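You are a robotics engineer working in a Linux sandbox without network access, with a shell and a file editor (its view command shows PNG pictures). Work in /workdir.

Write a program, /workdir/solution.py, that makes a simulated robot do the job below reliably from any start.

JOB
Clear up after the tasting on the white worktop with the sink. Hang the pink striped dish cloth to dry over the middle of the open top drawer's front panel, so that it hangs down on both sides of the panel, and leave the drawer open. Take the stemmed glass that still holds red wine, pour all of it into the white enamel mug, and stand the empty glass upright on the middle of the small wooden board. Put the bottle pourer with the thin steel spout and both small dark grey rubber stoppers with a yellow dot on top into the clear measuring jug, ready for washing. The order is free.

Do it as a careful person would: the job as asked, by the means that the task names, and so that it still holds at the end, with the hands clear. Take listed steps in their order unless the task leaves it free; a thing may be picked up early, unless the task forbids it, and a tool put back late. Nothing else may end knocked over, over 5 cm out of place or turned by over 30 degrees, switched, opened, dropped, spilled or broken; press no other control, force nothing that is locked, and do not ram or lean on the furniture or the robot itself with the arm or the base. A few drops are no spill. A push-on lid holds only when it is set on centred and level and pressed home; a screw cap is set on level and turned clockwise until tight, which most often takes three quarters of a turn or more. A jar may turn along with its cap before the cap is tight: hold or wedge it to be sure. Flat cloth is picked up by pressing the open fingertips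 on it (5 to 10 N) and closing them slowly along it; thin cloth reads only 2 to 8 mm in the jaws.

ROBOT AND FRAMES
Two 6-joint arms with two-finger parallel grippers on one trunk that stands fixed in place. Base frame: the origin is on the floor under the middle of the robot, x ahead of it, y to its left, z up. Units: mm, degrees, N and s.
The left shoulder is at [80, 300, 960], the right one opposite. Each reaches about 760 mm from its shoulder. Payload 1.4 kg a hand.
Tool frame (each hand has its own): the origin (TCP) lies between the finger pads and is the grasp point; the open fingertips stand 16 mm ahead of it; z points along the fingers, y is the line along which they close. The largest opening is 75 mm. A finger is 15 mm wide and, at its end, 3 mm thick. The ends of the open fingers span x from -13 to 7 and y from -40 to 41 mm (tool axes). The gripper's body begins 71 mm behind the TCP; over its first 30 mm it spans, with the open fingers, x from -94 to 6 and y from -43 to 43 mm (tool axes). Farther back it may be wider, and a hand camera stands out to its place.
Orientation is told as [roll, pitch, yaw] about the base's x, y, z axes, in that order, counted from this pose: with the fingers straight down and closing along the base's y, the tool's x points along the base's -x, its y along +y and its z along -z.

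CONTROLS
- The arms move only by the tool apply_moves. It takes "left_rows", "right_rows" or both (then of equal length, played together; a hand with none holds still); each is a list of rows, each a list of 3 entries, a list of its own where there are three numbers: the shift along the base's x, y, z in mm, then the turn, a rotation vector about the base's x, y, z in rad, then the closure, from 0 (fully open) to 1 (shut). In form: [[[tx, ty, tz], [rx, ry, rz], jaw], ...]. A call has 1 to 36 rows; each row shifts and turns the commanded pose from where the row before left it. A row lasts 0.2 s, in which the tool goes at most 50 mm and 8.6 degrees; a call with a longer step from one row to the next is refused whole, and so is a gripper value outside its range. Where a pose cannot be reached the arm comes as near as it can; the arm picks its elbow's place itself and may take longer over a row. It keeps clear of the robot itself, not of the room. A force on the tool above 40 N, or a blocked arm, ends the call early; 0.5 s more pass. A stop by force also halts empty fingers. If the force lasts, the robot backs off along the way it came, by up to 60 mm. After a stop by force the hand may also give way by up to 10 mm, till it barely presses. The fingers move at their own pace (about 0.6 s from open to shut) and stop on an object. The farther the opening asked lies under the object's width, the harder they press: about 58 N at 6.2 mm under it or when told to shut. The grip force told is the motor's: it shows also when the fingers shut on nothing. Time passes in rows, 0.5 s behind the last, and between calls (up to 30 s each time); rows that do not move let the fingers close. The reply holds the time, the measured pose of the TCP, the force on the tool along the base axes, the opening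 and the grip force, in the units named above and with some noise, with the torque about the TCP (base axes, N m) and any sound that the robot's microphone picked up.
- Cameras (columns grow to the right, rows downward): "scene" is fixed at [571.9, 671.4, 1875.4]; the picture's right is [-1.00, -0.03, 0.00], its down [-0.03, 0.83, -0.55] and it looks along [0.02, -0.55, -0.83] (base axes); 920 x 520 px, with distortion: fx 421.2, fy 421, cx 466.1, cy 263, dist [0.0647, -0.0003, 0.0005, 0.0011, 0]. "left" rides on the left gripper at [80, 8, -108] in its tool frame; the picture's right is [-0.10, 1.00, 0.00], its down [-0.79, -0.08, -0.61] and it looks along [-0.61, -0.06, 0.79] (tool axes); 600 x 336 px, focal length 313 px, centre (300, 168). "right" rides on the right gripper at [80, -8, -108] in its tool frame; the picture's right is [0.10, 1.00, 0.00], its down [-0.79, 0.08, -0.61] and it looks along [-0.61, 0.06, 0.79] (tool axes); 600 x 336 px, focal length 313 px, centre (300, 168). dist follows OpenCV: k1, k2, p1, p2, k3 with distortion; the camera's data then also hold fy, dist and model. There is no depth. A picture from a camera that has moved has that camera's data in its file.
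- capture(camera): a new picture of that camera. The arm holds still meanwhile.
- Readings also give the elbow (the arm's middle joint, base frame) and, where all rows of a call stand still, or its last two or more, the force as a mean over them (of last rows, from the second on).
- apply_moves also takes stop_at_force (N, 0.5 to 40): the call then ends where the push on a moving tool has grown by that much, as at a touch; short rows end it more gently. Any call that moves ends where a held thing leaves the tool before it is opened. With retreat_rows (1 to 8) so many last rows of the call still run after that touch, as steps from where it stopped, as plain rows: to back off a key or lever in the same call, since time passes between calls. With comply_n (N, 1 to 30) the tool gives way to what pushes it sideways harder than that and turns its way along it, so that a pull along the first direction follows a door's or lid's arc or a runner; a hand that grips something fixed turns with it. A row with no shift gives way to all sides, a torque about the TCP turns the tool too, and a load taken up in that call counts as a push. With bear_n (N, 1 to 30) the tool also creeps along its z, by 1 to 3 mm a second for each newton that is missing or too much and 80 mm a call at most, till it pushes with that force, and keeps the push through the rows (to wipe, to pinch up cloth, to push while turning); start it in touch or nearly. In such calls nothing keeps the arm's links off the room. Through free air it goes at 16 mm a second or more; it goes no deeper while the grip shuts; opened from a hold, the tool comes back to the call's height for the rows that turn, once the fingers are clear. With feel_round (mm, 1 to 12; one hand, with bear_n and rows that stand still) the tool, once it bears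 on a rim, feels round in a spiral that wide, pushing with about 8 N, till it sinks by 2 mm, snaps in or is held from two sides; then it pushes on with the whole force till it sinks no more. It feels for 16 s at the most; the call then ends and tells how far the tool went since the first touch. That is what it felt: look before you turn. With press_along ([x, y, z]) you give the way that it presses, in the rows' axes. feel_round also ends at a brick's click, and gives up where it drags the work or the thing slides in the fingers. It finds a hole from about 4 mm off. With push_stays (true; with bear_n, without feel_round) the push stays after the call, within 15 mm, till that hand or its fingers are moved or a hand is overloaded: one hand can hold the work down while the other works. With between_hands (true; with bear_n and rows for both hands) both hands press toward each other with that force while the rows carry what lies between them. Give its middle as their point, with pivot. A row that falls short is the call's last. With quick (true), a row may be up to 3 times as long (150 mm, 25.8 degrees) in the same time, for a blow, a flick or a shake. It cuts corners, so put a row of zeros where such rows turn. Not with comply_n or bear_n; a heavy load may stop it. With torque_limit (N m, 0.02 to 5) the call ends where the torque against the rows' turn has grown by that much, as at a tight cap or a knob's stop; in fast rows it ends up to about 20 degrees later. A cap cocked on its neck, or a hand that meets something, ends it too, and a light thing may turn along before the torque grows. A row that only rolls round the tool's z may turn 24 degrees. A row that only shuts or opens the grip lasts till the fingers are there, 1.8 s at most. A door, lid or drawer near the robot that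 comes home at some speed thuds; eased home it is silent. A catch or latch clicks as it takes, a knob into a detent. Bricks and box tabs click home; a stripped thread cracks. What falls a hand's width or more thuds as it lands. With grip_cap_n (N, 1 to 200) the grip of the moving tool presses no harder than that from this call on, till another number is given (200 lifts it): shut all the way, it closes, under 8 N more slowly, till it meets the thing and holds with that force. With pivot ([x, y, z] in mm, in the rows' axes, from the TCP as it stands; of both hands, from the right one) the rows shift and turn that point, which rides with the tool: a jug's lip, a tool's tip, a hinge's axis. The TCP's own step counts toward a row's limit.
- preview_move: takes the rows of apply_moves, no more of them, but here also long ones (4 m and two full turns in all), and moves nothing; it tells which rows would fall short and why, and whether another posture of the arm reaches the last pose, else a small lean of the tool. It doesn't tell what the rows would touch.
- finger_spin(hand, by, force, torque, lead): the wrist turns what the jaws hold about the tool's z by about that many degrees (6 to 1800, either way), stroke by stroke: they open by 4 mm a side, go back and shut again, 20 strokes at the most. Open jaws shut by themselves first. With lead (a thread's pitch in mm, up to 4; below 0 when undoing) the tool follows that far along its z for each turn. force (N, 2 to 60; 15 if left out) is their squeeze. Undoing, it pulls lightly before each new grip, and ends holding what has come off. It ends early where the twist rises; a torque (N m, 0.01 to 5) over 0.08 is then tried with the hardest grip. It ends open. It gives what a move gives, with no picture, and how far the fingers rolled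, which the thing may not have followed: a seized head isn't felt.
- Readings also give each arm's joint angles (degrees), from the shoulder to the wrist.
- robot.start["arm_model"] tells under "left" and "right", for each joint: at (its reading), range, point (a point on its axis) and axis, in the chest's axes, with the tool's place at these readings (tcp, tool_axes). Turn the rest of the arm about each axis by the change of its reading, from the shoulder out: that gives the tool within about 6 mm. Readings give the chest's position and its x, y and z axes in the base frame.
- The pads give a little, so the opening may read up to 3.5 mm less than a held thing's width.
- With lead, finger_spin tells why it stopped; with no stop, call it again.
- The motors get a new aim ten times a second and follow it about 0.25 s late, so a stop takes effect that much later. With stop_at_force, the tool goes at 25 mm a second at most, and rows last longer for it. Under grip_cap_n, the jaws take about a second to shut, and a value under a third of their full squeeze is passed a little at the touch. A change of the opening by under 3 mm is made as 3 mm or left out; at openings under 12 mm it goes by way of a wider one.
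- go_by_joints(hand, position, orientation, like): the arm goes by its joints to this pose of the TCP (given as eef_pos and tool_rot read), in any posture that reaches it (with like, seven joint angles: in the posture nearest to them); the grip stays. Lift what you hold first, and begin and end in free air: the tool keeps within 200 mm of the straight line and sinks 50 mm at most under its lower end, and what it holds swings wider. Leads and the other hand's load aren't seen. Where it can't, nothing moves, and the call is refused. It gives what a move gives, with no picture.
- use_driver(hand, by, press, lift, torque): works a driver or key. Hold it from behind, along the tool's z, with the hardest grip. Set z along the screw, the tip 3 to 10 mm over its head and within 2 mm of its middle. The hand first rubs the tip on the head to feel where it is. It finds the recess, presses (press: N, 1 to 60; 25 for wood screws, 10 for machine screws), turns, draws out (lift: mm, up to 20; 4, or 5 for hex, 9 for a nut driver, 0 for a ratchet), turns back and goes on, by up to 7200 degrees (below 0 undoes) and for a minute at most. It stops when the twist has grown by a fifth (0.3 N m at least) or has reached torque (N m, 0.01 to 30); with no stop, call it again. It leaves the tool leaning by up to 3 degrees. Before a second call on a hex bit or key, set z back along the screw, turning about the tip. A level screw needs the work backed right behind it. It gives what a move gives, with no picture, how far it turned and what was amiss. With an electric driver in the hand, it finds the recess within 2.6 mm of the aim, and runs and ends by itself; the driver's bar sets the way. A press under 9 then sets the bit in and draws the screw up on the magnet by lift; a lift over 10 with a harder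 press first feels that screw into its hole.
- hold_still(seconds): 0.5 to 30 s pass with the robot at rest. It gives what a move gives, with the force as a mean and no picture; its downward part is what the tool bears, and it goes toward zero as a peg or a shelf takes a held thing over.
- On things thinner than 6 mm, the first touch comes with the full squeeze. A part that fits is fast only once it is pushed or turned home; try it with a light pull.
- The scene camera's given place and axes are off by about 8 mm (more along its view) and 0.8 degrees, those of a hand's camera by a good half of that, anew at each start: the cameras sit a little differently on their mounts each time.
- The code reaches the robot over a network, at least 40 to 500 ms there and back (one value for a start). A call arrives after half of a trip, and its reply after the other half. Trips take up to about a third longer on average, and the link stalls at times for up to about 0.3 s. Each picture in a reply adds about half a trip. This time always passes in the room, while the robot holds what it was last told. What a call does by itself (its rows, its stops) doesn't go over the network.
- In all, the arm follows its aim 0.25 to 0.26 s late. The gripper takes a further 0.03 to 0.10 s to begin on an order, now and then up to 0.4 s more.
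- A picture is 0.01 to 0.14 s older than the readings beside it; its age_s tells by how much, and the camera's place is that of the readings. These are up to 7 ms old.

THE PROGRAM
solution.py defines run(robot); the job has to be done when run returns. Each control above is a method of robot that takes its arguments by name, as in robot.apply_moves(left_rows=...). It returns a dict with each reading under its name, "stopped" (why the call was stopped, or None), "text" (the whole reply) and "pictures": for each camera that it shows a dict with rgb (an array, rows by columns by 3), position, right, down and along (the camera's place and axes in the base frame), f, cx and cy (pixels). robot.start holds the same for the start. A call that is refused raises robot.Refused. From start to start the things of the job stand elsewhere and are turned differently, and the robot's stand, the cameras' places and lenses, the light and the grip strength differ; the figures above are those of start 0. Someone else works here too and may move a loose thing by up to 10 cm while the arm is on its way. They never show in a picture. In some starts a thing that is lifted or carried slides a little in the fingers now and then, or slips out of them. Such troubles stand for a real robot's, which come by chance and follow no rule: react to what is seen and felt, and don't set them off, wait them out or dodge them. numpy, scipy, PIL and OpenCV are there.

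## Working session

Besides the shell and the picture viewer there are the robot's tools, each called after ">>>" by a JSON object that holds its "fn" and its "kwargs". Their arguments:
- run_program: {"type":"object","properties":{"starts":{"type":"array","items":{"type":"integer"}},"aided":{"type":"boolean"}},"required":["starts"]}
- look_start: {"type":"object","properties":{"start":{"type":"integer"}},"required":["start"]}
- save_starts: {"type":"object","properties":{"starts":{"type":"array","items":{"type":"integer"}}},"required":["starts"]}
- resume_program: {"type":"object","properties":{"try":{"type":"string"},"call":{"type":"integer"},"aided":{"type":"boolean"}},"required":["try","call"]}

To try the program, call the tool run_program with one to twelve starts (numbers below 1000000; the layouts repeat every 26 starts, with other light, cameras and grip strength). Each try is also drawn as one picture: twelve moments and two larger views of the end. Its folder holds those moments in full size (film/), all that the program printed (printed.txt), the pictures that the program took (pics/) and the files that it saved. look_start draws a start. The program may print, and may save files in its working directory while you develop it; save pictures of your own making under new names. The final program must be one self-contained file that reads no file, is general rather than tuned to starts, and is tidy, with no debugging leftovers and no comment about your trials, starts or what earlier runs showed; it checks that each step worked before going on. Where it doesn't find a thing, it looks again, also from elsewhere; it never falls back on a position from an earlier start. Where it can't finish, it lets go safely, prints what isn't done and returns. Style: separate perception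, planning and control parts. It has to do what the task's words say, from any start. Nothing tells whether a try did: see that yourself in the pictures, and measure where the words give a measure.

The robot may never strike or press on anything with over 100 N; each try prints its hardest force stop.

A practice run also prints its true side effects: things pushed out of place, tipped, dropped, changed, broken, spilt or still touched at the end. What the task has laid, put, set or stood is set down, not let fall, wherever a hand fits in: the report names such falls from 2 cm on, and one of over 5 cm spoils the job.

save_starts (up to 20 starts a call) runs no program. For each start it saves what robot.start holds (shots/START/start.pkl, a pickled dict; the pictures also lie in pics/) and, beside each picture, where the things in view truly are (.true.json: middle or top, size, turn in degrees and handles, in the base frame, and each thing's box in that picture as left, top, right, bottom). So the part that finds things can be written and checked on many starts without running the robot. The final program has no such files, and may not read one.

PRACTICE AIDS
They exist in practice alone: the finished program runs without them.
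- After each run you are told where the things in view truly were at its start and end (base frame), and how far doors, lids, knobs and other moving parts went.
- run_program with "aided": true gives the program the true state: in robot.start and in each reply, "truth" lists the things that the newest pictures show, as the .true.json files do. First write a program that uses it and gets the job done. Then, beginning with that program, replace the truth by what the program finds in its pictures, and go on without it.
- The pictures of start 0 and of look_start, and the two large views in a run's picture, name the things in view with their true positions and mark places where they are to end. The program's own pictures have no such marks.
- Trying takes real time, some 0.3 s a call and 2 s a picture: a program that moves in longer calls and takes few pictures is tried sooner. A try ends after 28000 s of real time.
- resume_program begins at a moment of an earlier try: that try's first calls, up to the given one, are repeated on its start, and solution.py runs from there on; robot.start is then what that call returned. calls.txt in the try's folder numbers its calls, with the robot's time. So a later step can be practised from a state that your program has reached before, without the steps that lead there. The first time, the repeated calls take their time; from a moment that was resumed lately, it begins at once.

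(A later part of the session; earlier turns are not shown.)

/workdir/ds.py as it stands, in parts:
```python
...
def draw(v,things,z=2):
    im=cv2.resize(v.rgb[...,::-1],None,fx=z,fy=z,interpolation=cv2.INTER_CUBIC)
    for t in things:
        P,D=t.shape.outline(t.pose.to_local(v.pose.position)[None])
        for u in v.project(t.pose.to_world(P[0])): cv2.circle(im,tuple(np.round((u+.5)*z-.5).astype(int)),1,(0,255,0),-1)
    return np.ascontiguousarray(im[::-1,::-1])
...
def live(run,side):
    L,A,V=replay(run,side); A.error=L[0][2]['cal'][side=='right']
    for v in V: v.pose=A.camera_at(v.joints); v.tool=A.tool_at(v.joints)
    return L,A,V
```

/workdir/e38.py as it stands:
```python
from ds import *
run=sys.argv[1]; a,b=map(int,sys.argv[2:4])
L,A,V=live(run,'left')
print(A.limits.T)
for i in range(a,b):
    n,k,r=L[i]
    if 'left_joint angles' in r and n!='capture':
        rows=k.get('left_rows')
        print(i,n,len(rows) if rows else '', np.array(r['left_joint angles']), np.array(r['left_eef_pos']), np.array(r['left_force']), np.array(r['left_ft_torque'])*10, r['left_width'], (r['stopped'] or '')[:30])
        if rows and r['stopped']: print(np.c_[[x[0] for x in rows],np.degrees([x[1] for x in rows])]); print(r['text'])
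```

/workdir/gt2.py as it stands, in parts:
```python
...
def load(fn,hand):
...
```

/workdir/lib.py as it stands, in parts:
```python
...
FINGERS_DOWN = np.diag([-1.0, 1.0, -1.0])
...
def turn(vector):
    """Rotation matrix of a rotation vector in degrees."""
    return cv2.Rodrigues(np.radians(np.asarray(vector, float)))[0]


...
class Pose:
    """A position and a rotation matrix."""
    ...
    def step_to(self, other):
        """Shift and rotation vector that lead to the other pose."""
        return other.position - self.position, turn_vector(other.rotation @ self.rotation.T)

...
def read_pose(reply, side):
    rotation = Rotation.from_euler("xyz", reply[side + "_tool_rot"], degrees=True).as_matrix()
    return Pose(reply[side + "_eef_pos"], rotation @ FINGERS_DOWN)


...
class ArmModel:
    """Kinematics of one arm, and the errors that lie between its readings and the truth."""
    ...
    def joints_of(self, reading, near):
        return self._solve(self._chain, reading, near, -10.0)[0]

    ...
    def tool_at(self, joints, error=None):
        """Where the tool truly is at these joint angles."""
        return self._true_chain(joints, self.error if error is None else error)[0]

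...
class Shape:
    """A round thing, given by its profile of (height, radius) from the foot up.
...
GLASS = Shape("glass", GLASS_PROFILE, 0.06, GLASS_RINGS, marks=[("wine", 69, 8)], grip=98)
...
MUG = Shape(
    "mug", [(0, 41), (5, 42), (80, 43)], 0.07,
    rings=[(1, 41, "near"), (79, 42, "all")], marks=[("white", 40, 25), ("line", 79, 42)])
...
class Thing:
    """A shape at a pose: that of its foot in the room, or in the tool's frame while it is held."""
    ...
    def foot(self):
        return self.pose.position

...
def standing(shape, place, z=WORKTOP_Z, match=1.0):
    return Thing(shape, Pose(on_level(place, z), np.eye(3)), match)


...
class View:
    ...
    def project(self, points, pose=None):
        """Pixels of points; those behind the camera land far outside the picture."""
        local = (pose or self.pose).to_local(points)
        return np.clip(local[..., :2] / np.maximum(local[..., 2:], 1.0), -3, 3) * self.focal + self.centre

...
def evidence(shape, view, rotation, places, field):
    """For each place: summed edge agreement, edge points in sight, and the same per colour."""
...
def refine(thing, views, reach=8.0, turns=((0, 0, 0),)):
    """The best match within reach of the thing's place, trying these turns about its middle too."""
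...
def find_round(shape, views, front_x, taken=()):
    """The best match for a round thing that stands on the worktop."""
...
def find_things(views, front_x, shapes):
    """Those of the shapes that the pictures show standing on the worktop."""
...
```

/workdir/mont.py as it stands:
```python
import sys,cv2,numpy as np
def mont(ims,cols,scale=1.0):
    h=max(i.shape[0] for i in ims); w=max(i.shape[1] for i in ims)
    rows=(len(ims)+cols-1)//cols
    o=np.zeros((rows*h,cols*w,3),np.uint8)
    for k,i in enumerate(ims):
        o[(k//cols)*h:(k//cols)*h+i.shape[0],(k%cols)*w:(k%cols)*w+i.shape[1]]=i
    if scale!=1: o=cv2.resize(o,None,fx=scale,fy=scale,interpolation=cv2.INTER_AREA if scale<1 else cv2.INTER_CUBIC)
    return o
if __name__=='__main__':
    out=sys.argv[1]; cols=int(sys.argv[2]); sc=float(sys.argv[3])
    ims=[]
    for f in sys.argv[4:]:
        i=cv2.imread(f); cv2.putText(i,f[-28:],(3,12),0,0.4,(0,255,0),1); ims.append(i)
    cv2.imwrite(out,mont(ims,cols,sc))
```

```bash
cd /workdir && python3 e38.py runs/024_start314 56 90
```

```text
[[-148.  -88.    2.  -88.    2. -118.]
 [ 173.  118.  175.   88.  178.  118.]]
57 apply_moves 9 [  9.6  24.4   0.  106.4 -37.7  90.2   2.8] [ 642.8  199.6 1028.4] [-5.  -0.4  0. ] [-0.6 -0.6  0.2] 75.0 
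58 apply_moves 3 [  9.6  24.5   0.  106.4 -37.7  90.2   2.8] [ 643.   199.8 1028.3] [-3.6 -0.4 -0.5] [-0.5 -0.9  0.4] 61.5 
59 apply_moves 9 [  9.6  21.2   0.  101.5 -28.7  90.2   2.7] [ 642.2  199.8 1063.4] [-0.8 -0.3 -4.6] [-0.7 -1.   0. ] 61.5 
61 apply_moves 25 [  6.9  48.9   0.   54.5 -14.7  92.3 -27. ] [ 769.4  241.  1101. ] [ 8.2 -1.1  0.1] [-0.3  1.  -0.3] 61.5 
64 apply_moves 9 [  7.2  49.    0.   59.5 -23.   92.7 -42. ] [ 770.1  248.2 1097.8] [ 6.3 -0.6 -0.9] [-0.9  0.5 -0.4] 61.5 
65 apply_moves 9 [  7.6  49.8   0.   65.6 -30.8  93.1 -57.1] [ 768.1  251.9 1078.1] [ 1.2  0.  -0.3] [-1.   0.9  0.2] 61.5 
66 apply_moves 9 [  7.9  50.9   0.   68.1 -34.3  93.3 -66.8] [ 766.7  252.9 1064.6] [ 0.7  0.1 -0.1] [-0.7  1.1  0.4] 61.5 
67 hold_still  [  7.9  51.    0.   68.1 -34.3  93.3 -66.8] [ 766.7  252.8 1064.4] [0.5 0.  0.6] [-0.6  1.1  0. ] 61.5 
68 apply_moves 9 [  8.3  51.    0.   68.6 -34.7  93.7 -76.9] [ 765.3  251.6 1068. ] [ 2.7  0.9 -1. ] [-0.8  0.4  0.2] 61.5 
69 hold_still  [  8.3  51.    0.   68.6 -34.7  93.7 -76.9] [ 765.2  251.5 1067.8] [ 1.5  0.5 -1.4] [-0.5  0.1  0.3] 61.5 
70 apply_moves 9 [  8.7  51.    0.   68.8 -34.7  94.  -87. ] [ 764.   248.1 1074.4] [ 0.8  0.1 -1.1] [-1.3 -0.3 -0.6] 61.5 
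71 hold_still  [  8.7  51.    0.   68.8 -34.7  94.  -87. ] [ 764.   248.  1074.4] [ 0.5  0.1 -0.8] [-0.9 -0.2 -0.2] 61.5 
72 apply_moves 9 [  9.1  50.8   0.   68.6 -33.9  94.5 -96.9] [ 763.   244.8 1082.8] [ 1.3  0.1 -3.3] [-1.  -0.1  0.3] 61.5 
73 hold_still  [  9.1  50.8   0.   68.6 -33.9  94.5 -96.9] [ 763.   244.7 1083.3] [-0.2 -0.7 -3.4] [-1.1 -0.3  0.1] 61.5 
74 apply_moves 7 [   9.5   50.7    0.    68.2  -33.5   94.8 -103.1] [ 762.2  240.4 1090.4] [ 0.6 -0.1 -4.1] [-0.8  0.3 -0.4] 61.5 
75 hold_still  [   9.5   50.7    0.    68.2  -33.5   94.8 -103.1] [ 762.1  240.3 1090.6] [ 0.4  0.8 -3. ] [-0.8 -0.1  0. ] 61.5 
76 apply_moves 6 [   9.7   50.5    0.    68.   -33.1   95.  -108.1] [ 761.1  237.3 1096.1] [ 0.6  0.7 -4.6] [-0.8 -0.5 -0.1] 61.5 
77 apply_moves 5 [   9.7   50.5    0.    68.   -33.    95.  -108.2] [ 761.   237.1 1096.6] [-0.5  0.8 -4. ] [-1.4 -0.5  0. ] 61.5 
78 apply_moves 5 [   9.7   50.4    0.    67.9  -33.    95.  -108.2] [ 761.1  237.4 1098.1] [-0.5  0.3 -4.7] [-0.3 -0.6 -0.1] 61.4 
79 hold_still  [   9.7   50.3    0.    67.9  -33.    95.  -108.2] [ 761.1  237.4 1098.4] [-0.6  0.1 -3.9] [-0.1 -0.6 -0.1] 61.4 
80 apply_moves 6 [   9.8   50.2    0.    67.7  -32.6   95.2 -112.2] [ 760.5  235.3 1103.3] [-0.4  0.4 -3.4] [-0.7 -0.5  0.1] 61.4 
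81 apply_moves 5 [   9.8   50.2    0.    67.6  -32.6   95.2 -112.2] [ 760.5  235.3 1103.6] [ 0.   1.  -3.7] [-1.  -0.5 -0.1] 61.4 
82 hold_still  [   9.8   50.2    0.    67.6  -32.6   95.2 -112.2] [ 760.3  235.1 1103.9] [-0.3  0.5 -4.1] [-0.6 -0.5 -0.3] 61.4 
83 apply_moves 6 [   9.9   49.9    0.    67.3  -31.8   95.3 -116.4] [ 759.9  233.2 1110. ] [ 8.5 -0.6 -4.7] [-0.2  0.4 -0.7] 61.4 
84 apply_moves 5 [  10.    49.8    0.    67.1  -31.7   95.3 -116.4] [ 759.7  232.  1111.9] [ 3.9 -0.1 -3.5] [-0.8  0.3 -0.4] 61.4 
85 hold_still  [  10.    49.8    0.    67.1  -31.7   95.3 -116.4] [ 759.7  232.  1112. ] [ 3.   0.  -3.3] [-0.2  0.  -0.1] 61.4 
86 hold_still  [  10.    49.8    0.    67.1  -31.7   95.3 -116.4] [ 759.4  231.8 1112.8] [ 2.  -0.4 -2.7] [-0.7  0.  -0.6] 61.4 
87 apply_moves 26 [  7.   48.9   0.   55.4 -16.   92.1 -27.5] [ 769.6  240.1 1099.4] [-5.7  0.5 -4.7] [ 0.  -0.6 -0.4] 61.4 
88 apply_moves 25 [ 21.3  44.7   0.   66.  -17.2  90.2   2.9] [ 705.7   47.  1058.6] [ 2.8 -0.1 -1. ] [-0.3  0.3 -0.2] 61.4 
89 apply_moves 5 [ 21.1  44.6   0.   66.6 -17.6  90.1   2.9] [ 705.8   49.  1056.2] [ 7.6 -3.  -0.5] [-0.5 -0.4  0.2] 61.4 
```

```bash
cd /workdir && cat > e39.py <<'EOF'
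from ds import *
def leads(run,side='left'):
    L=pickle.load(open(run+'/log.pkl','rb')); A=ArmModel(L[0][2],side)
    cmd=read_pose(L[0][2],side); out=[]; q=A.home.copy(); prev=cmd
    for i,(n,k,r) in enumerate(L):
        if side+'_eef_pos' not in r or n=='capture': continue
        if n=='go_by_joints' and k['hand']==side:
            cmd=Pose(k['position'],Rotation.from_euler('xyz',k['orientation'],degrees=True).as_matrix()@FINGERS_DOWN)
        rows=k.get(side+'_rows')
        if rows:
            for s,w,j in rows: cmd=Pose(cmd.position+s,turn(np.degrees(w))@cmd.rotation)
        rd=read_pose(r,side)
        qm=np.array(r[side+'_joint angles'])[A.JOINTS]; q=A.joints_of(cmd,qm)
        if rows or n=='go_by_joints':
            out.append((i,n,len(rows or []),rd.step_to(cmd),prev.step_to(cmd),q-A.joints_of(rd,qm),r.get('stopped'),prev.step_to(rd)[0]))
        if r.get('stopped') and rows: cmd=rd
        prev=rd
    return out
if __name__=='__main__':
    run=sys.argv[1]; a,b=map(int,sys.argv[2:4])
    for i,n,m,(s,w),(s0,w0),dq,st,mv in leads(run):
        if a<=i<b: print(i,n[:5],m,f'lead {np.linalg.norm(s):.1f} {np.linalg.norm(w):.1f} | from prev reading {np.linalg.norm(s0):.1f} {np.linalg.norm(w0):.1f}',s,dq,'STOP' if st else '')
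EOF
python3 e39.py runs/024_start315 55 131; python3 e39.py runs/024_start314 55 90
```

```text
56 apply 9 lead 5.7 0.5 | from prev reading 44.9 0.5 [ 3.2  1.4 -4.4] [-0.2  0.9 -0.7  0.2 -0.1 -0.1] 
57 apply 3 lead 5.0 0.4 | from prev reading 5.7 0.5 [ 2.7  1.3 -3.9] [-0.2  0.8 -0.5  0.1 -0.1 -0.1] 
58 apply 9 lead 38.1 5.3 | from prev reading 71.6 4.4 [ 0.8  0.7 38.1] [-0.1 -1.7 -1.5 -2.1 -0.1 -0. ] 
60 apply 23 lead 21.7 3.5 | from prev reading 136.0 32.2 [ 0.3 -2.2 21.6] [ 0.2 -0.2 -1.3 -2.   0.2  0.5] 
63 apply 9 lead 18.9 3.7 | from prev reading 6.6 16.5 [-0.   0.8 18.9] [-0.1 -0.1 -0.6 -3.  -0.   0.8] 
64 apply 9 lead 17.4 3.8 | from prev reading 20.5 16.1 [-1.   2.3 17.3] [-0.3 -0.  -0.2 -3.5 -0.3  1.3] 
65 apply 9 lead 17.0 3.6 | from prev reading 12.1 11.5 [-1.2  0.9 17. ] [-0.1 -0.  -0.4 -3.1 -0.1  1. ] 
67 apply 9 lead 24.1 4.2 | from prev reading 25.8 11.3 [-1.9  3.1 23.9] [-0.3 -0.5 -0.7 -3.  -0.3  1.1] 
69 apply 9 lead 24.8 4.1 | from prev reading 33.2 11.4 [-3.   3.3 24.4] [-0.3 -0.7 -0.5 -2.8 -0.4  0.9] 
71 apply 9 lead 54.0 7.3 | from prev reading 50.4 11.4 [-6.7  4.3 53.4] [-0.3 -2.  -1.8 -3.5 -0.2  1.6] STOP
72 go_by 0 lead 11.4 2.1 | from prev reading 9.1 1.7 [-0.9  1.2 11.4] [-0.1 -0.2 -0.2 -1.6 -0.   0.1] 
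73 apply 21 lead 39.0 4.6 | from prev reading 49.9 69.5 [-3.9 -0.  38.8] [ 0.1 -1.8 -1.3 -1.5  0.1  0.1] 
75 apply 4 lead 38.0 4.6 | from prev reading 38.7 4.6 [-3.5  0.2 37.8] [ 0.1 -1.7 -1.3 -1.7  0.1  0.1] 
76 apply 5 lead 52.4 7.3 | from prev reading 40.6 5.1 [-3.3 -0.4 52.3] [ 0.1 -1.9 -1.5 -3.9 -0.   0.2] STOP
78 go_by 0 lead 11.8 2.3 | from prev reading 10.2 1.8 [ 0.6 -0.9 11.8] [ 0.1 -0.2 -0.2 -1.9 -0.   0. ] 
79 apply 5 lead 54.4 8.1 | from prev reading 51.1 7.8 [-1.7  0.1 54.4] [-0.  -1.7 -1.6 -4.8 -0.   0.6] STOP
81 go_by 0 lead 11.7 2.2 | from prev reading 9.9 1.8 [ 0.6 -0.1 11.7] [ 0.  -0.2 -0.2 -1.7  0.   0. ] 
82 apply 5 lead 39.9 5.5 | from prev reading 59.5 8.8 [-3.7  0.9 39.8] [-0.  -1.7 -0.8 -3.   0.2  0.6] 
85 apply 9 lead 12.0 3.0 | from prev reading 5.4 16.5 [ 0.2  2.5 11.7] [-0.3  0.1  0.1 -3.1 -0.2  1. ] 
86 apply 9 lead 11.9 2.9 | from prev reading 13.7 16.2 [-0.8  1.7 11.8] [-0.2  0.   0.  -2.7 -0.3  1.2] 
87 apply 9 lead 12.5 2.7 | from prev reading 7.0 11.2 [-0.8  1.7 12.4] [-0.2 -0.  -0.2 -2.5 -0.2  0.8] 
89 apply 9 lead 18.6 3.2 | from prev reading 21.8 10.8 [-1.8  3.2 18.3] [-0.3 -0.5 -0.3 -2.4 -0.3  1. ] 
91 apply 9 lead 21.2 3.4 | from prev reading 28.9 11.2 [-2.7  3.2 20.7] [-0.3 -0.7 -0.3 -2.4 -0.1  1. ] 
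93 apply 9 lead 38.1 4.7 | from prev reading 48.2 11.3 [-5.7  3.3 37.5] [-0.2 -1.8 -1.  -2.  -0.1  0.8] 
94 apply 5 lead 52.4 7.4 | from prev reading 40.1 5.1 [-7.3  4.4 51.7] [-0.3 -2.  -1.3 -4.  -0.1  1.3] STOP
95 go_by 0 lead 9.0 1.7 | from prev reading 6.4 1.3 [-0.4  1.6  8.9] [-0.1 -0.1 -0.2 -1.4 -0.   0.5] 
96 apply 21 lead 39.7 4.8 | from prev reading 46.2 69.4 [-3.7 -1.  39.5] [ 0.2 -1.8 -1.3 -1.8  0.3 -0.1] 
98 apply 4 lead 38.2 4.7 | from prev reading 38.7 4.7 [-3.7 -0.9 38. ] [ 0.2 -1.7 -1.2 -1.8  0.3 -0.1] 
99 apply 5 lead 38.8 5.0 | from prev reading 40.1 5.0 [-3.8 -0.8 38.6] [ 0.2 -1.8 -1.  -2.2  0.3  0.1] 
100 apply 5 lead 39.3 5.1 | from prev reading 40.4 5.2 [-4.  -0.7 39.1] [ 0.2 -1.8 -0.9 -2.5  0.3  0.2] 
101 apply 5 lead 39.3 5.4 | from prev reading 41.5 5.6 [-3.9 -0.5 39.1] [ 0.2 -1.7 -0.7 -2.9  0.3  0.4] 
104 apply 9 lead 12.1 3.1 | from prev reading 6.1 16.6 [-0.4  0.5 12. ] [-0.1  0.   0.2 -3.2 -0.1  1.1] 
105 apply 9 lead 13.1 2.9 | from prev reading 13.9 16.3 [-0.4  1.8 12.9] [-0.2 -0.  -0.2 -2.6 -0.   0.9] 
106 apply 9 lead 12.8 2.8 | from prev reading 9.2 11.0 [-0.9  1.9 12.6] [-0.2 -0.1 -0.1 -2.6 -0.1  1. ] 
108 apply 9 lead 17.6 3.1 | from prev reading 23.3 11.1 [-2.1  1.9 17.4] [-0.2 -0.4 -0.3 -2.3 -0.3  1. ] 
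110 apply 9 lead 20.4 3.3 | from prev reading 28.1 11.1 [-3.   3.3 19.9] [-0.3 -0.7 -0.2 -2.4 -0.2  1.2] 
112 apply 9 lead 52.3 7.0 | from prev reading 47.5 11.5 [-6.8  5.2 51.6] [-0.4 -2.1 -1.5 -3.4 -0.1  1.5] STOP
113 go_by 0 lead 10.1 2.1 | from prev reading 6.4 1.3 [-1.   0.6 10.1] [-0.1 -0.1 -0.2 -1.9 -0.1  0.3] 
114 apply 21 lead 36.0 4.4 | from prev reading 46.2 69.2 [-3.  -0.6 35.9] [ 0.2 -1.5 -1.4 -1.4  0.3 -0.3] 
116 apply 4 lead 35.1 4.3 | from prev reading 35.7 4.4 [-3.2 -0.4 35. ] [ 0.2 -1.5 -1.2 -1.5  0.3 -0.3] 
117 apply 5 lead 38.1 5.0 | from prev reading 40.4 5.3 [-3.   0.1 38. ] [ 0.1 -1.5 -1.3 -2.2  0.2 -0.1] 
120 apply 9 lead 11.9 2.9 | from prev reading 5.6 16.3 [ 0.4  1.1 11.8] [-0.1  0.1 -0.1 -2.9  0.1  0.7] 
121 apply 9 lead 13.8 3.1 | from prev reading 13.6 16.0 [-0.2  1.7 13.7] [-0.2  0.1 -0.4 -2.7 -0.3  1.2] 
122 apply 9 lead 13.7 3.1 | from prev reading 9.9 11.3 [-1.5  2.5 13.4] [-0.3 -0.1  0.1 -3.  -0.4  1. ] 
124 apply 9 lead 19.8 3.3 | from prev reading 24.1 11.1 [-2.4  1.8 19.6] [-0.2 -0.6 -0.3 -2.4 -0.2  1.1] 
126 apply 9 lead 21.7 3.5 | from prev reading 30.2 11.3 [-3.8  2.  21.3] [-0.2 -0.8 -0.  -2.6 -0.3  0.9] 
128 apply 9 lead 52.6 7.1 | from prev reading 48.8 11.3 [-7.3  3.8 52. ] [-0.2 -2.2 -1.4 -3.4 -0.1  1.7] STOP
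129 go_by 0 lead 8.0 1.5 | from prev reading 6.4 1.3 [-0.5  0.6  8. ] [-0.  -0.1 -0.2 -1.3  0.   0.5] 
130 apply 21 lead 37.7 4.6 | from prev reading 45.8 68.7 [-4.5  0.3 37.4] [ 0.1 -2.  -0.7 -1.9  0.2 -0.2] 
55 apply 7 lead 2.3 0.4 | from prev reading 34.9 0.5 [ 2.1 -0.1 -0.9] [-0.   0.5 -0.6  0.4 -0.  -0.4] 
57 apply 9 lead 4.9 0.7 | from prev reading 44.0 0.4 [ 1.7  0.2 -4.6] [-0.   0.6 -0.4  0.4  0.  -0.3] 
58 apply 3 lead 4.7 0.7 | from prev reading 4.9 0.7 [ 1.5 -0.  -4.5] [ 0.   0.6 -0.4  0.4  0.1 -0.3] 
59 apply 9 lead 36.3 5.0 | from prev reading 71.4 4.2 [ 0.9  0.2 36.3] [-0.  -1.7 -1.3 -2.  -0.1 -0.2] 
61 apply 25 lead 39.7 5.8 | from prev reading 151.9 32.5 [-4.1  3.4 39.4] [-0.1 -2.   0.2 -3.9  0.3 -0.7] 
64 apply 9 lead 28.1 4.4 | from prev reading 25.8 17.3 [-2.6 -0.1 27.9] [ 0.1 -1.1 -0.2 -3.  -0.  -0.9] 
65 apply 9 lead 17.3 3.6 | from prev reading 4.4 16.4 [-1.1 -1.8 17.2] [ 0.2 -0.2 -0.  -3.2 -0.1 -0.9] 
66 apply 9 lead 16.6 3.6 | from prev reading 4.1 11.2 [-1.2 -2.3 16.4] [ 0.2 -0.1 -0.1 -3.3  0.1 -1.3] 
68 apply 9 lead 21.1 3.8 | from prev reading 24.9 11.5 [-2.1 -2.  20.9] [ 0.2 -0.5 -0.3 -2.9  0.1 -1.2] 
70 apply 9 lead 22.7 3.9 | from prev reading 29.7 11.5 [-3.1 -1.2 22.4] [ 0.2 -0.7 -0.2 -3.   0.2 -1.1] 
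72 apply 9 lead 40.0 5.1 | from prev reading 48.7 11.6 [-5.8 -1.9 39.5] [ 0.3 -1.8 -1.  -2.3  0.2 -1.2] 
74 apply 7 lead 37.7 4.7 | from prev reading 45.1 8.2 [-6.1 -0.8 37.2] [ 0.2 -1.8 -0.8 -2.2  0.1 -0.9] 
76 apply 6 lead 38.3 4.7 | from prev reading 44.0 7.1 [-6.  -0.7 37.8] [ 0.1 -1.8 -1.1 -1.8  0.1 -1. ] 
77 apply 5 lead 39.7 4.9 | from prev reading 40.3 5.0 [-6.3 -0.3 39.3] [ 0.1 -1.8 -1.1 -2.   0.  -0.9] 
78 apply 5 lead 40.0 5.1 | from prev reading 41.5 5.2 [-6.7 -0.3 39.5] [ 0.1 -1.8 -0.9 -2.3 -0.1 -1. ] 
80 apply 6 lead 40.3 4.8 | from prev reading 45.3 6.5 [-6.9 -1.3 39.6] [ 0.2 -1.9 -1.1 -1.8  0.1 -0.9] 
81 apply 5 lead 40.0 4.7 | from prev reading 40.3 4.8 [-6.9 -1.3 39.3] [ 0.2 -1.9 -1.1 -1.7  0.1 -0.9] 
83 apply 6 lead 40.1 4.8 | from prev reading 46.3 6.4 [-7.4 -2.  39.3] [ 0.3 -1.9 -1.1 -1.8  0.1 -0.7] 
84 apply 5 lead 40.0 4.9 | from prev reading 41.9 5.1 [-7.6 -1.  39.2] [ 0.2 -1.8 -1.  -2.1  0.2 -0.7] 
87 apply 26 lead 37.2 4.3 | from prev reading 26.7 89.1 [-3.5  2.2 36.9] [-0.2 -1.7 -1.3 -1.2 -0.1  0.3] 
88 apply 25 lead 14.7 2.7 | from prev reading 206.8 34.7 [-0.7 -1.6 14.6] [ 0.1 -0.8  0.6 -2.6 -0.1  0.2] 
89 apply 5 lead 29.9 4.1 | from prev reading 27.6 4.0 [-2.6  0.6 29.8] [ 0.1 -2.1  0.7 -2.7  0.4  0.1] 
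```

```bash
cd /workdir && cat > e40.py <<'EOF'
from e39 import *
import os
for run in sorted(glob.glob('runs/0*')):
    if not os.path.exists(run+'/log.pkl') or int(run[5:8])<14: continue
    try: O=leads(run)
    except Exception as e: print(run,'err',e); continue
    big=sorted([(round(float(np.linalg.norm(s)),1),i) for i,n,m,(s,w),_,dq,st,mv in O if not st],reverse=True)
    print(run[5:],[b for b in big[:4]], sum(b[0]>36 for b in big),'STOPS',[(i,st[-75:-42],round(float(np.linalg.norm(s0)),1)) for i,n,m,(s,w),(s0,w0),dq,st,mv in O if st][:3])
EOF
python3 e40.py 2>&1 | cut -c1-220
```

```text
014_start208 [(98.3, 97), (75.9, 96), (49.8, 89), (49.7, 90)] 9 STOPS [(55, '): the held thing left the tool; ', 72.5)]
014_start209 [(40.5, 77), (40.2, 68), (39.9, 72), (39.9, 70)] 6 STOPS []
014_start210 [(43.5, 58), (43.3, 59), (43.2, 60), (43.1, 62)] 16 STOPS []
014_start211 [(41.4, 59), (41.2, 78), (41.1, 74), (40.6, 70)] 9 STOPS []
014_start212 [(40.4, 70), (39.3, 66), (38.3, 76), (38.0, 74)] 8 STOPS []
014_start213 [(41.6, 76), (41.0, 67), (40.8, 71), (39.4, 69)] 6 STOPS []
014_start215 [(42.5, 67), (40.3, 71), (39.8, 69), (39.5, 81)] 11 STOPS []
014_start216 [(39.4, 99), (39.1, 95), (38.9, 102), (38.7, 98)] 9 STOPS []
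015_start220 [(12.4, 32), (7.0, 7), (5.8, 30), (5.0, 1)] 0 STOPS []
015_start221 [(9.7, 30), (6.2, 1), (5.3, 3), (4.6, 5)] 0 STOPS []
015_start222 [(10.5, 33), (10.3, 49), (10.0, 91), (9.3, 54)] 0 STOPS []
015_start223 [(8.1, 30), (5.7, 31), (5.5, 1), (4.6, 28)] 0 STOPS []
016_start220 [(5.0, 7), (5.0, 1), (4.5, 5), (4.5, 3)] 0 STOPS []
016_start221 [(8.6, 30), (6.2, 1), (4.9, 5), (4.7, 3)] 0 STOPS []
016_start223 [(8.9, 30), (6.1, 31), (5.9, 1), (4.7, 28)] 0 STOPS []
016_start224 [(13.3, 56), (12.2, 37), (9.1, 47), (9.0, 46)] 0 STOPS []
016_start226 [(5.2, 1), (4.9, 28), (4.5, 5), (4.4, 3)] 0 STOPS []
017_start220 [(11.9, 37), (10.7, 33), (9.7, 42), (9.3, 32)] 0 STOPS []
017_start221 [(11.1, 58), (9.4, 34), (9.1, 53), (9.0, 33)] 0 STOPS []
017_start223 [(11.1, 35), (8.8, 71), (8.4, 33), (8.3, 38)] 0 STOPS []
017_start224 [(13.7, 33), (12.1, 34), (6.2, 3), (5.7, 32)] 0 STOPS []
017_start226 [(12.7, 42), (10.6, 33), (10.3, 57), (10.0, 32)] 0 STOPS []
018_start230 [(40.8, 97), (39.6, 109), (39.1, 95), (38.9, 99)] 10 STOPS []
018_start231 [(40.3, 143), (40.2, 126), (40.1, 144), (39.7, 141)] 11 STOPS []
018_start232 [(43.8, 105), (43.4, 106), (43.0, 107), (42.5, 108)] 13 STOPS []
018_start233 [(42.9, 141), (42.5, 142), (42.3, 143), (41.9, 144)] 16 STOPS []
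019_start231 [(5.8, 1), (4.3, 10), (4.1, 14), (3.8, 2)] 0 STOPS []
020_start231 [(6.4, 10), (6.0, 18), (5.8, 1), (5.6, 14)] 0 STOPS []
021_start300 [(41.4, 77), (41.3, 81), (41.1, 78), (40.7, 79)] 12 STOPS []
021_start301 [(39.5, 73), (39.1, 72), (39.0, 70), (38.4, 68)] 7 STOPS []
021_start302 [(41.0, 77), (40.5, 84), (40.4, 69), (40.0, 90)] 17 STOPS []
021_start303 [(40.3, 84), (39.1, 88), (38.2, 94), (38.1, 89)] 6 STOPS []
021_start304 [(43.0, 82), (42.6, 83), (42.1, 105), (42.1, 84)] 19 STOPS []
021_start305 [(41.6, 123), (41.6, 114), (41.2, 115), (40.8, 116)] 24 STOPS [(55, '): the held thing left the tool; ', 71.8)]
021_start306 [(41.9, 71), (41.6, 72), (41.4, 73), (41.0, 74)] 12 STOPS []
021_start307 [(41.1, 73), (40.7, 74), (40.2, 75), (39.9, 82)] 8 STOPS []
021_start308 [(41.4, 74), (40.7, 75), (40.6, 73), (40.2, 77)] 10 STOPS []
021_start309 [(45.7, 57), (45.6, 58), (45.5, 59), (45.4, 60)] 12 STOPS []
022_start305 [(7.0, 25), (6.0, 39), (5.8, 1), (5.3, 17)] 0 STOPS [(26, 'the commanded pose now lies on th', 68.4), (33, 'the commanded pose now lies on th', 66.2), (40, 'the commanded pose now lies on th', 69.7)]
023_start230 [(40.1, 101), (39.8, 102), (39.8, 92), (38.6, 96)] 10 STOPS []
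023_start231 [(39.5, 111), (39.3, 127), (39.3, 110), (38.8, 134)] 7 STOPS []
023_start233 [(40.8, 125), (39.5, 122), (39.1, 121), (39.0, 104)] 5 STOPS []
023_start234 [(41.7, 97), (41.5, 98), (41.2, 99), (40.8, 100)] 14 STOPS []
023_start235 [(42.2, 116), (41.9, 117), (41.8, 118), (41.5, 119)] 16 STOPS []
023_start305 [(42.8, 150), (42.4, 151), (42.1, 152), (41.8, 153)] 15 STOPS [(108, '): the held thing left the tool; ', 72.9)]
024_start310 [(35.9, 57), (16.5, 64), (10.4, 163), (10.2, 147)] 0 STOPS []
024_start311 [(39.9, 70), (39.1, 72), (38.8, 80), (38.3, 76)] 6 STOPS []
024_start312 [(42.7, 87), (42.6, 70), (42.4, 88), (42.2, 71)] 24 STOPS []
024_start313 [(40.7, 71), (39.3, 80), (38.9, 73), (38.0, 75)] 6 STOPS []
024_start314 [(40.3, 80), (40.1, 83), (40.0, 84), (40.0, 81)] 12 STOPS []
024_start315 [(39.9, 82), (39.7, 96), (39.3, 101), (39.3, 100)] 12 STOPS [(71, 'left hand): the arm was blocked; ', 50.4), (76, 'left hand): the arm was blocked; ', 40.6), (79, 'left hand): the arm was blocked; ', 51.1)]
024_start316 [(41.1, 82), (40.8, 83), (40.8, 71), (40.7, 78)] 10 STOPS []
024_start317 [(42.2, 70), (41.7, 71), (41.6, 72), (41.2, 73)] 9 STOPS []
```

```bash
cd /workdir && cat > e41.py <<'EOF'
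from e39 import *
import os
for run in sorted(glob.glob('runs/0*')):
    if not os.path.exists(run+'/log.pkl') or int(run[5:8]) not in (14,18,21,23,24): continue
    L=pickle.load(open(run+'/log.pkl','rb'))
    if 'cal' not in L[0][2]: continue
    A=ArmModel(L[0][2],'left'); A.error=L[0][2]['cal'][0]
    R=[]
    for i,n,m,(s,w),_,dq,st,mv in leads(run):
        if st or np.linalg.norm(s)<33 or np.linalg.norm(s)>60: continue
        r=L[i][2]; rd=read_pose(r,'left'); q=A.joints_of(rd,np.array(r['left_joint angles'])[A.JOINTS]); T=A.tool_at(q)
        R.append((np.linalg.norm(s),np.linalg.norm(rd.position+s-T.position),np.linalg.norm(w),*np.abs(dq[1:4]),np.linalg.norm(dq), np.linalg.norm(T.position-rd.position)))
    if R: print(run[5:],np.max(R,0))
EOF
python3 e41.py 2>&1 | cut -c1-220
```

```text
014_start208 [49.8 45.8  7.8  1.5  1.9  4.5  5.3  5.9]
014_start209 [40.5 37.6  4.9  1.9  1.8  1.9  3.   6. ]
014_start210 [43.5 62.5  5.8  2.2  1.4  3.2  3.8 23. ]
014_start211 [41.4 77.7  5.6  2.2  1.5  3.3  4.1 40.1]
014_start212 [40.4 47.   5.1  1.7  1.6  2.5  3.2 10.2]
014_start213 [41.6 44.2  5.2  1.8  1.4  2.2  3.1  5.1]
014_start215 [42.5 71.6  5.2  1.8  1.7  2.2  3.2 33. ]
014_start216 [39.4 63.4  5.5  2.   1.5  3.1  3.6 27. ]
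018_start230 [40.8 60.6  5.1  1.8  1.3  2.1  3.2 24.2]
018_start231 [40.3 75.8  5.6  2.2  1.5  3.5  4.2 39.8]
018_start232 [43.8 51.   5.1  2.3  1.4  2.8  3.6  9.8]
018_start233 [42.9 60.8  5.1  2.2  1.6  2.4  3.2 20. ]
021_start300 [41.4 40.   4.9  2.1  1.6  2.3  3.3 12.2]
021_start301 [39.5 40.7  5.1  1.8  1.7  2.7  3.3  5.4]
021_start302 [41.  63.9  5.   2.2  1.5  2.2  3.2 26.4]
021_start303 [40.3 48.9  5.   1.8  1.6  2.3  3.1 12.8]
021_start304 [43.  39.8  5.3  1.9  1.6  2.2  3.2  7.7]
021_start305 [41.6 48.   5.5  2.2  1.2  3.4  3.8 19.6]
021_start306 [41.9 27.9  5.   2.2  1.1  2.7  3.4 23.5]
021_start307 [41.1 58.1  5.3  1.8  1.7  2.3  3.2 19.5]
021_start308 [41.4 61.   5.1  2.   1.4  2.3  3.4 23.8]
021_start309 [45.7 79.3  6.   2.   2.3  3.   3.8 40.2]
023_start230 [40.1 60.7  4.8  1.8  1.6  1.9  3.  24.8]
023_start231 [39.5 75.7  5.5  1.9  1.3  2.9  3.5 40.6]
023_start233 [40.8 57.4  5.1  1.9  1.6  2.7  3.4 20. ]
023_start234 [41.7 43.2  5.2  2.1  1.5  2.7  3.4  4.4]
023_start235 [42.2 39.5  5.1  2.   1.6  2.   3.1  6. ]
023_start305 [42.8 32.3  5.2  1.8  1.6  2.4  3.2 19.6]
024_start310 [35.9 38.7  5.   1.6  1.4  2.   2.9  4.7]
024_start311 [39.9 57.7  5.2  2.2  1.1  2.7  3.3 20.4]
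024_start312 [42.7 44.7  5.2  1.8  2.   2.   3.2  5.2]
024_start313 [40.7 38.3  4.9  1.9  1.6  2.2  3.2  5.6]
024_start314 [40.3 60.   5.8  2.2  1.3  3.9  4.5 23.3]
024_start315 [39.9 79.5  5.5  2.   1.5  3.   3.6 44.5]
024_start316 [41.1 48.7  5.1  2.1  1.5  2.5  3.4 11.3]
024_start317 [42.2 44.7  5.1  1.9  2.1  2.5  3.2  5.6]
```

```bash
cd /workdir && cat > e42.py <<'EOF'
from e39 import *
import os
for run in sorted(glob.glob('runs/0*')):
    if not os.path.exists(run+'/log.pkl') or int(run[5:8]) not in (14,18,21,23,24): continue
    L=pickle.load(open(run+'/log.pkl','rb'))
    if 'cal' not in L[0][2]: continue
    A=ArmModel(L[0][2],'right'); A.error=L[0][2]['cal'][1]
    R=[]
    for i,n,m,(s,w),_,dq,st,mv in leads(run,'right'):
        r=L[i][2]; rd=read_pose(r,'right'); q=A.joints_of(rd,np.array(r['right_joint angles'])[A.JOINTS]); T=A.tool_at(q)
        R.append((np.linalg.norm(rd.position+s-T.position),np.linalg.norm(s),i,*s,*(T.position-rd.position),bool(st)))
    print(run[5:],np.array(max(R)), 'wrist',A.error[3:6],'left',L[0][2]['cal'][0][3:6])
EOF
python3 e42.py 2>&1 | cut -c1-220
```

```text
014_start208 [ 29.1  34.1  38.  -16.2  -3.7 -29.8  -2.2  -2.5  -4.3   0. ] wrist [ 0.7  0.5 -1. ] left [0.6 0.2 3.7]
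014_start209 [ 32.2  37.3  38.  -18.1  -4.1 -32.4  -3.2  -1.5  -4.    0. ] wrist [ 1.6  3.6 -2.6] left [-1.1  0.5 -0. ]
014_start210 [ 43.3  41.3  39.  -19.5  -4.  -36.1  -2.8  -0.7   3.6   0. ] wrist [-0.3  2.5 -0.2] left [ 3.5 -0.5 -3.2]
014_start211 [ 43.2  40.   40.  -19.3  -2.9 -34.9  -0.9  -3.6   4.2   0. ] wrist [-1.5  0.8  1.1] left [ 5.7  1.1 -3.2]
014_start212 [ 32.6  39.9  39.  -18.8  -4.9 -34.8  -0.9  -7.3  -7.6   0. ] wrist [ 2.6 -0.5 -2.7] left [1.2 1.6 4.3]
014_start213 [ 35.3  36.4  39.  -17.4  -2.9 -31.8  -3.5  -2.8   0.7   0. ] wrist [-0.3  0.  -0.1] left [ 0.1 -1.4 -0.8]
014_start215 [ 36.2  38.5  38.  -17.6  -4.2 -34.   -3.4  -2.6  -0.7   0. ] wrist [ 1.2 -0.7  0.9] left [ 4.6 -0.2 -0.7]
014_start216 [ 33.5  34.2  39.  -16.7  -2.8 -29.7  -5.5   1.4   1.6   0. ] wrist [-1.1  0.  -1.6] left [ 4.  -1.5 -1.2]
018_start230 [ 31.8  38.6  41.  -19.2  -3.3 -33.4  -1.1  -6.9  -7.5   0. ] wrist [ 2.8 -0.7 -0.8] left [ 3.2 -2.5  2.6]
018_start231 [ 37.7  37.1  38.  -17.8  -4.  -32.3  -2.6  -4.8   2.2   0. ] wrist [-0.2  0.1 -1.9] left [ 5.6 -2.4 -2.9]
018_start232 [ 29.9  39.1  40.  -19.6  -3.  -33.7  -2.1  -1.1  -9.5   0. ] wrist [ 3.   0.2 -1.2] left [ 0.9 -2.7  0.7]
018_start233 [ 39.5  38.8  41.  -18.7  -2.9 -33.9  -2.9  -2.7   2.3   0. ] wrist [-1.1  0.  -0.2] left [ 2.5 -1.  -1.5]
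021_start300 [ 37.   39.4  39.  -20.1  -2.8 -33.7  -2.4  -5.1  -1.4   0. ] wrist [ 1.3  0.6 -4. ] left [-1.7 -3.   2. ]
021_start301 [ 35.7  37.8  39.  -17.8  -2.4 -33.3  -1.4  -6.1  -1.8   0. ] wrist [ 1.6  0.1 -1.8] left [0.4 0.5 4.3]
021_start302 [ 43.7  37.7  40.  -17.2  -1.3 -33.5  -2.6   1.6   7.5   0. ] wrist [-3.   0.4  0.9] left [ 4.  -0.9  1.8]
021_start303 [ 37.7  39.5  41.  -19.2  -3.  -34.4  -0.6  -2.3  -1.6   0. ] wrist [ 0.2  0.7 -2.2] left [ 2.  -2.4  1.3]
021_start304 [ 45.3  40.6  40.  -19.5  -2.2 -35.6  -5.5   2.    7.2   0. ] wrist [-2.7  0.9  2.6] left [-0.5 -1.2  2.1]
021_start305 [ 37.   37.2  39.  -17.4  -3.5 -32.7  -3.5  -2.    1.6   0. ] wrist [-0.1  1.4  0.7] left [-3.  -1.2  0.3]
021_start306 [ 32.9  34.4  39.  -16.5  -2.8 -30.1  -1.5  -2.1  -0.8   0. ] wrist [-0.1 -1.  -0.2] left [-3.5  0.5  3.9]
021_start307 [ 42.2  42.7  39.  -21.3  -0.7 -37.    1.6  -6.   -1.9   0. ] wrist [ 1.5 -0.2 -0.9] left [ 1.9 -2.7 -0. ]
021_start308 [ 37.4  42.9  39.  -20.8  -3.5 -37.3   0.8  -6.8  -7.    0. ] wrist [ 3.  -0.8 -1.1] left [ 2.6 -2.2  2.9]
021_start309 [ 37.6  37.5  39.  -18.2  -3.8 -32.5  -3.8  -4.9   2.2   0. ] wrist [-0.4  0.2 -1.7] left [ 6.1 -2.6 -2.7]
023_start230 [ 32.4  38.9  41.  -18.5  -4.5 -34.   -1.   -7.2  -6.8   0. ] wrist [ 3.2 -0.8 -0.8] left [ 3.3 -2.5  2.5]
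023_start231 [ 37.2  37.2  40.  -18.1  -4.6 -32.1  -2.6  -4.2   1.7   0. ] wrist [-0.2  0.  -1.9] left [ 6.  -2.4 -2.9]
023_start233 [ 36.6  36.4  43.  -16.8  -1.4 -32.3  -2.9  -3.1   1.6   0. ] wrist [-1.   0.  -0.1] left [ 2.6 -1.  -1.5]
023_start234 [ 27.5  32.7  43.  -16.5  -2.5 -28.1  -2.8  -5.1  -4.5   0. ] wrist [ 0.6  0.4 -1.3] left [0.3 0.3 3.9]
023_start235 [ 41.3  45.3  42.  -22.3  -2.9 -39.3  -4.4  -4.1  -2.1   0. ] wrist [ 1.9  3.6 -2.7] left [-1.2  0.4  0.1]
023_start305 [ 36.7  37.   41.  -17.3  -4.  -32.5  -3.1  -2.8   1.4   0. ] wrist [-0.1  1.4  0.7] left [-3.3 -1.3  0.2]
024_start310 [ 30.4  40.4  40.  -19.   -4.9 -35.3  -3.6  -3.7  -9.2   0. ] wrist [ 3.   0.1 -1.3] left [ 0.8 -2.8  0.7]
024_start311 [ 36.4  35.2  41.  -17.1  -2.7 -30.7  -1.6  -3.4   2.3   0. ] wrist [-0.9 -0.1 -0.4] left [ 2.8 -1.  -1.6]
024_start312 [ 32.1  35.7  41.  -16.9  -1.9 -31.4  -2.7  -3.7  -2.6   0. ] wrist [ 1.1  0.4 -1.4] left [0.4 0.4 3.6]
024_start313 [ 34.7  40.1  42.  -19.6  -3.2 -34.9  -5.2  -3.2  -3.3   0. ] wrist [ 1.6  3.5 -2.8] left [-1.   0.7 -0. ]
024_start314 [ 39.5  36.6  43.  -17.5  -2.3 -32.   -1.4  -3.8   4.    0. ] wrist [-0.4  2.3 -0.2] left [ 3.2 -0.4 -2.8]
024_start315 [ 39.8  38.   42.  -18.3  -3.1 -33.1  -2.   -2.6   3.3   0. ] wrist [-1.6  0.6  1.1] left [ 6.   1.1 -2.3]
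024_start316 [ 35.3  40.3  42.  -18.8  -3.8 -35.5   0.4  -7.8  -6.1   0. ] wrist [ 2.7 -0.5 -2.5] left [1.2 1.4 4.1]
024_start317 [ 38.5  37.6  41.  -16.9  -3.  -33.5  -2.5  -2.9   2.3   0. ] wrist [-0.2  0.  -0.5] left [-0.3 -1.4 -0.9]
```

```bash
cd /workdir && cat > e43.py <<'EOF'
from ds import *
run=sys.argv[1]; L,A,V=live(run,'left'); W=V[:7]
fx=576.
g=find_things(W,fx,[GLASS])
m=find_round(MUG,W,fx,g); print(m.foot,m.match)
t=refine(standing(MUG,[769-3,191]),W); print(t.foot,t.match)
for v in W: print(np.round(evidence(MUG,v,np.eye(3),np.array([[766.,191,910]]),'sharp')[:,:,0].ravel(),2))
T=standing(MUG,[766,191]); ims=[]
for v in W:
    im=draw(v,[T],3); c=(v.project(T.middle)+.5)*3; c=np.array(im.shape[1::-1])-c; x,y=c.astype(int)
    p=cv2.copyMakeBorder(im,200,200,200,200,cv2.BORDER_CONSTANT); ims.append(p[max(y+40,0):max(y+40,0)+320,max(x+40,0):max(x+40,0)+320])
cv2.imwrite('v/a.png',mont([i for i in ims if i.shape[:2]==(320,320)],4))
EOF
python3 e43.py runs/024_start310
```

```text
[765. 190. 910.] 0.12493882292852773
[764.7 189.7 910. ] 0.12470737416217441
[0.3 0.8 0.7 1.  0.3 0.8]
[0.3 1.  1.  1.  0.2 1. ]
[0.1 1.  0.5 1.  0.2 1. ]
[0.1 0.6 0.6 1.  0.1 0.7]
[0.3 1.  0.2 1.  0.3 1. ]
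[0.1 0.8 0.7 1.  0.3 0.7]
[0.2 1.  1.  1.  0.3 1. ]
```

View /workdir/v/a.png

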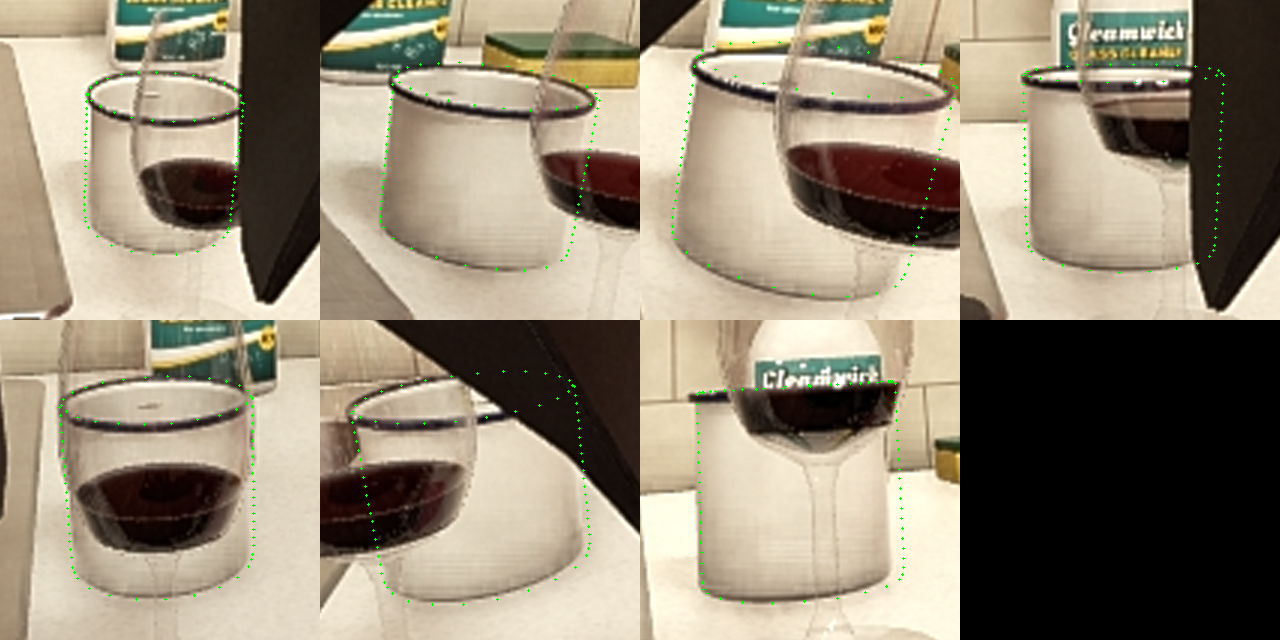

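```bash
cd /workdir && cat > e44.py <<'EOF'
from ds import *
import os
runs=sorted(glob.glob('runs/024_*'))+sorted(glob.glob('runs/021_*'))[:4]
S=[]
for run in runs:
    if not os.path.exists(run+'/log.pkl'): continue
    L,A,V=live(run,'left'); t=refine(standing(MUG,[767,190 if int(run[-3:])%26 not in (6,11,21) else 140]),V[:7]); S.append((V[:7],t)); print(run,t.foot,round(t.match,3))
def mk(p):
    r0,r1,rr,zr,zf,rf,lz,lr=p
    return Shape('mug',[(0,r0-1),(5,r0),(76,r1),(80,43)],0.07,rings=[(zf,rf,'near'),(zr,rr,'all')],marks=[('white',40,25),('line',lz,lr)],flanks=(4,74))
def score(p):
    sh=mk(p); return np.mean([refine(Thing(sh,t.pose),W,4.0).match for W,t in S])
p=np.array([42,43,42,79,1,41,79,42.]); best=score(p); print(best)
for step in (1.5,0.75):
  for _ in range(2):
    for k in range(len(p)):
        for d in (-step,step):
            while True:
                q=p.copy(); q[k]+=d; s=score(q)
                if s>best+1e-4: p,best=q,s
                else: break
    print(p,best,flush=True)
sh=mk(p); print([ (refine(Thing(sh,t.pose),W,6.0).foot[:2].round(),round(refine(Thing(sh,t.pose),W,6.0).match,2)) for W,t in S])
EOF
time python3 e44.py
```

```text
runs/024_start310 [765. 190. 910.] 0.125
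runs/024_start311 [769.7 188.7 910. ] 0.149
runs/024_start312 [769.  189.3 910. ] 0.124
runs/024_start313 [767.7 189.3 910. ] 0.151
runs/024_start314 [771.  188.7 910. ] 0.147
runs/024_start315 [769.7 189.3 910. ] 0.12
runs/024_start316 [773. 188. 910.] 0.136
runs/024_start317 [768.3 190.  910. ] 0.188
runs/021_start300 [769.  190.7 910. ] 0.133
runs/021_start301 [771.7 188.7 910. ] 0.147
runs/021_start302 [767.7 191.3 910. ] 0.13
runs/021_start303 [768.3 190.  910. ] 0.128
0.13797971973464457
[39.  41.5 40.5 77.5  1.  39.5 76.  37.5] 0.1868681873991321
[39.  41.5 40.5 77.5  1.  39.5 74.5 37.5] 0.19225922525126649
[39.  40.8 40.5 78.2  1.  39.5 74.5 37.5] 0.1946760440947103
[39.  40.8 39.8 78.2  1.  39.5 74.5 37.5] 0.19502907375841297
[(array([766., 193.]), np.float64(0.2)), (array([770., 191.]), np.float64(0.19)), (array([768., 191.]), np.float64(0.2)), (array([768., 191.]), np.float64(0.22)), (array([770., 190.]), np.float64(0.18)), (array([768., 190.]), np.float64(0.16)), (array([773., 189.]), np.float64(0.19)), (array([768., 192.]), np.float64(0.24)), (array([771., 192.]), np.float64(0.18)), (array([771., 191.]), np.float64(0.2)), (array([768., 193.]), np.float64(0.2)), (array([769., 192.]), np.float64(0.19))]
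real	0m42.177s
user	0m39.721s
sys	0m3.062s
```

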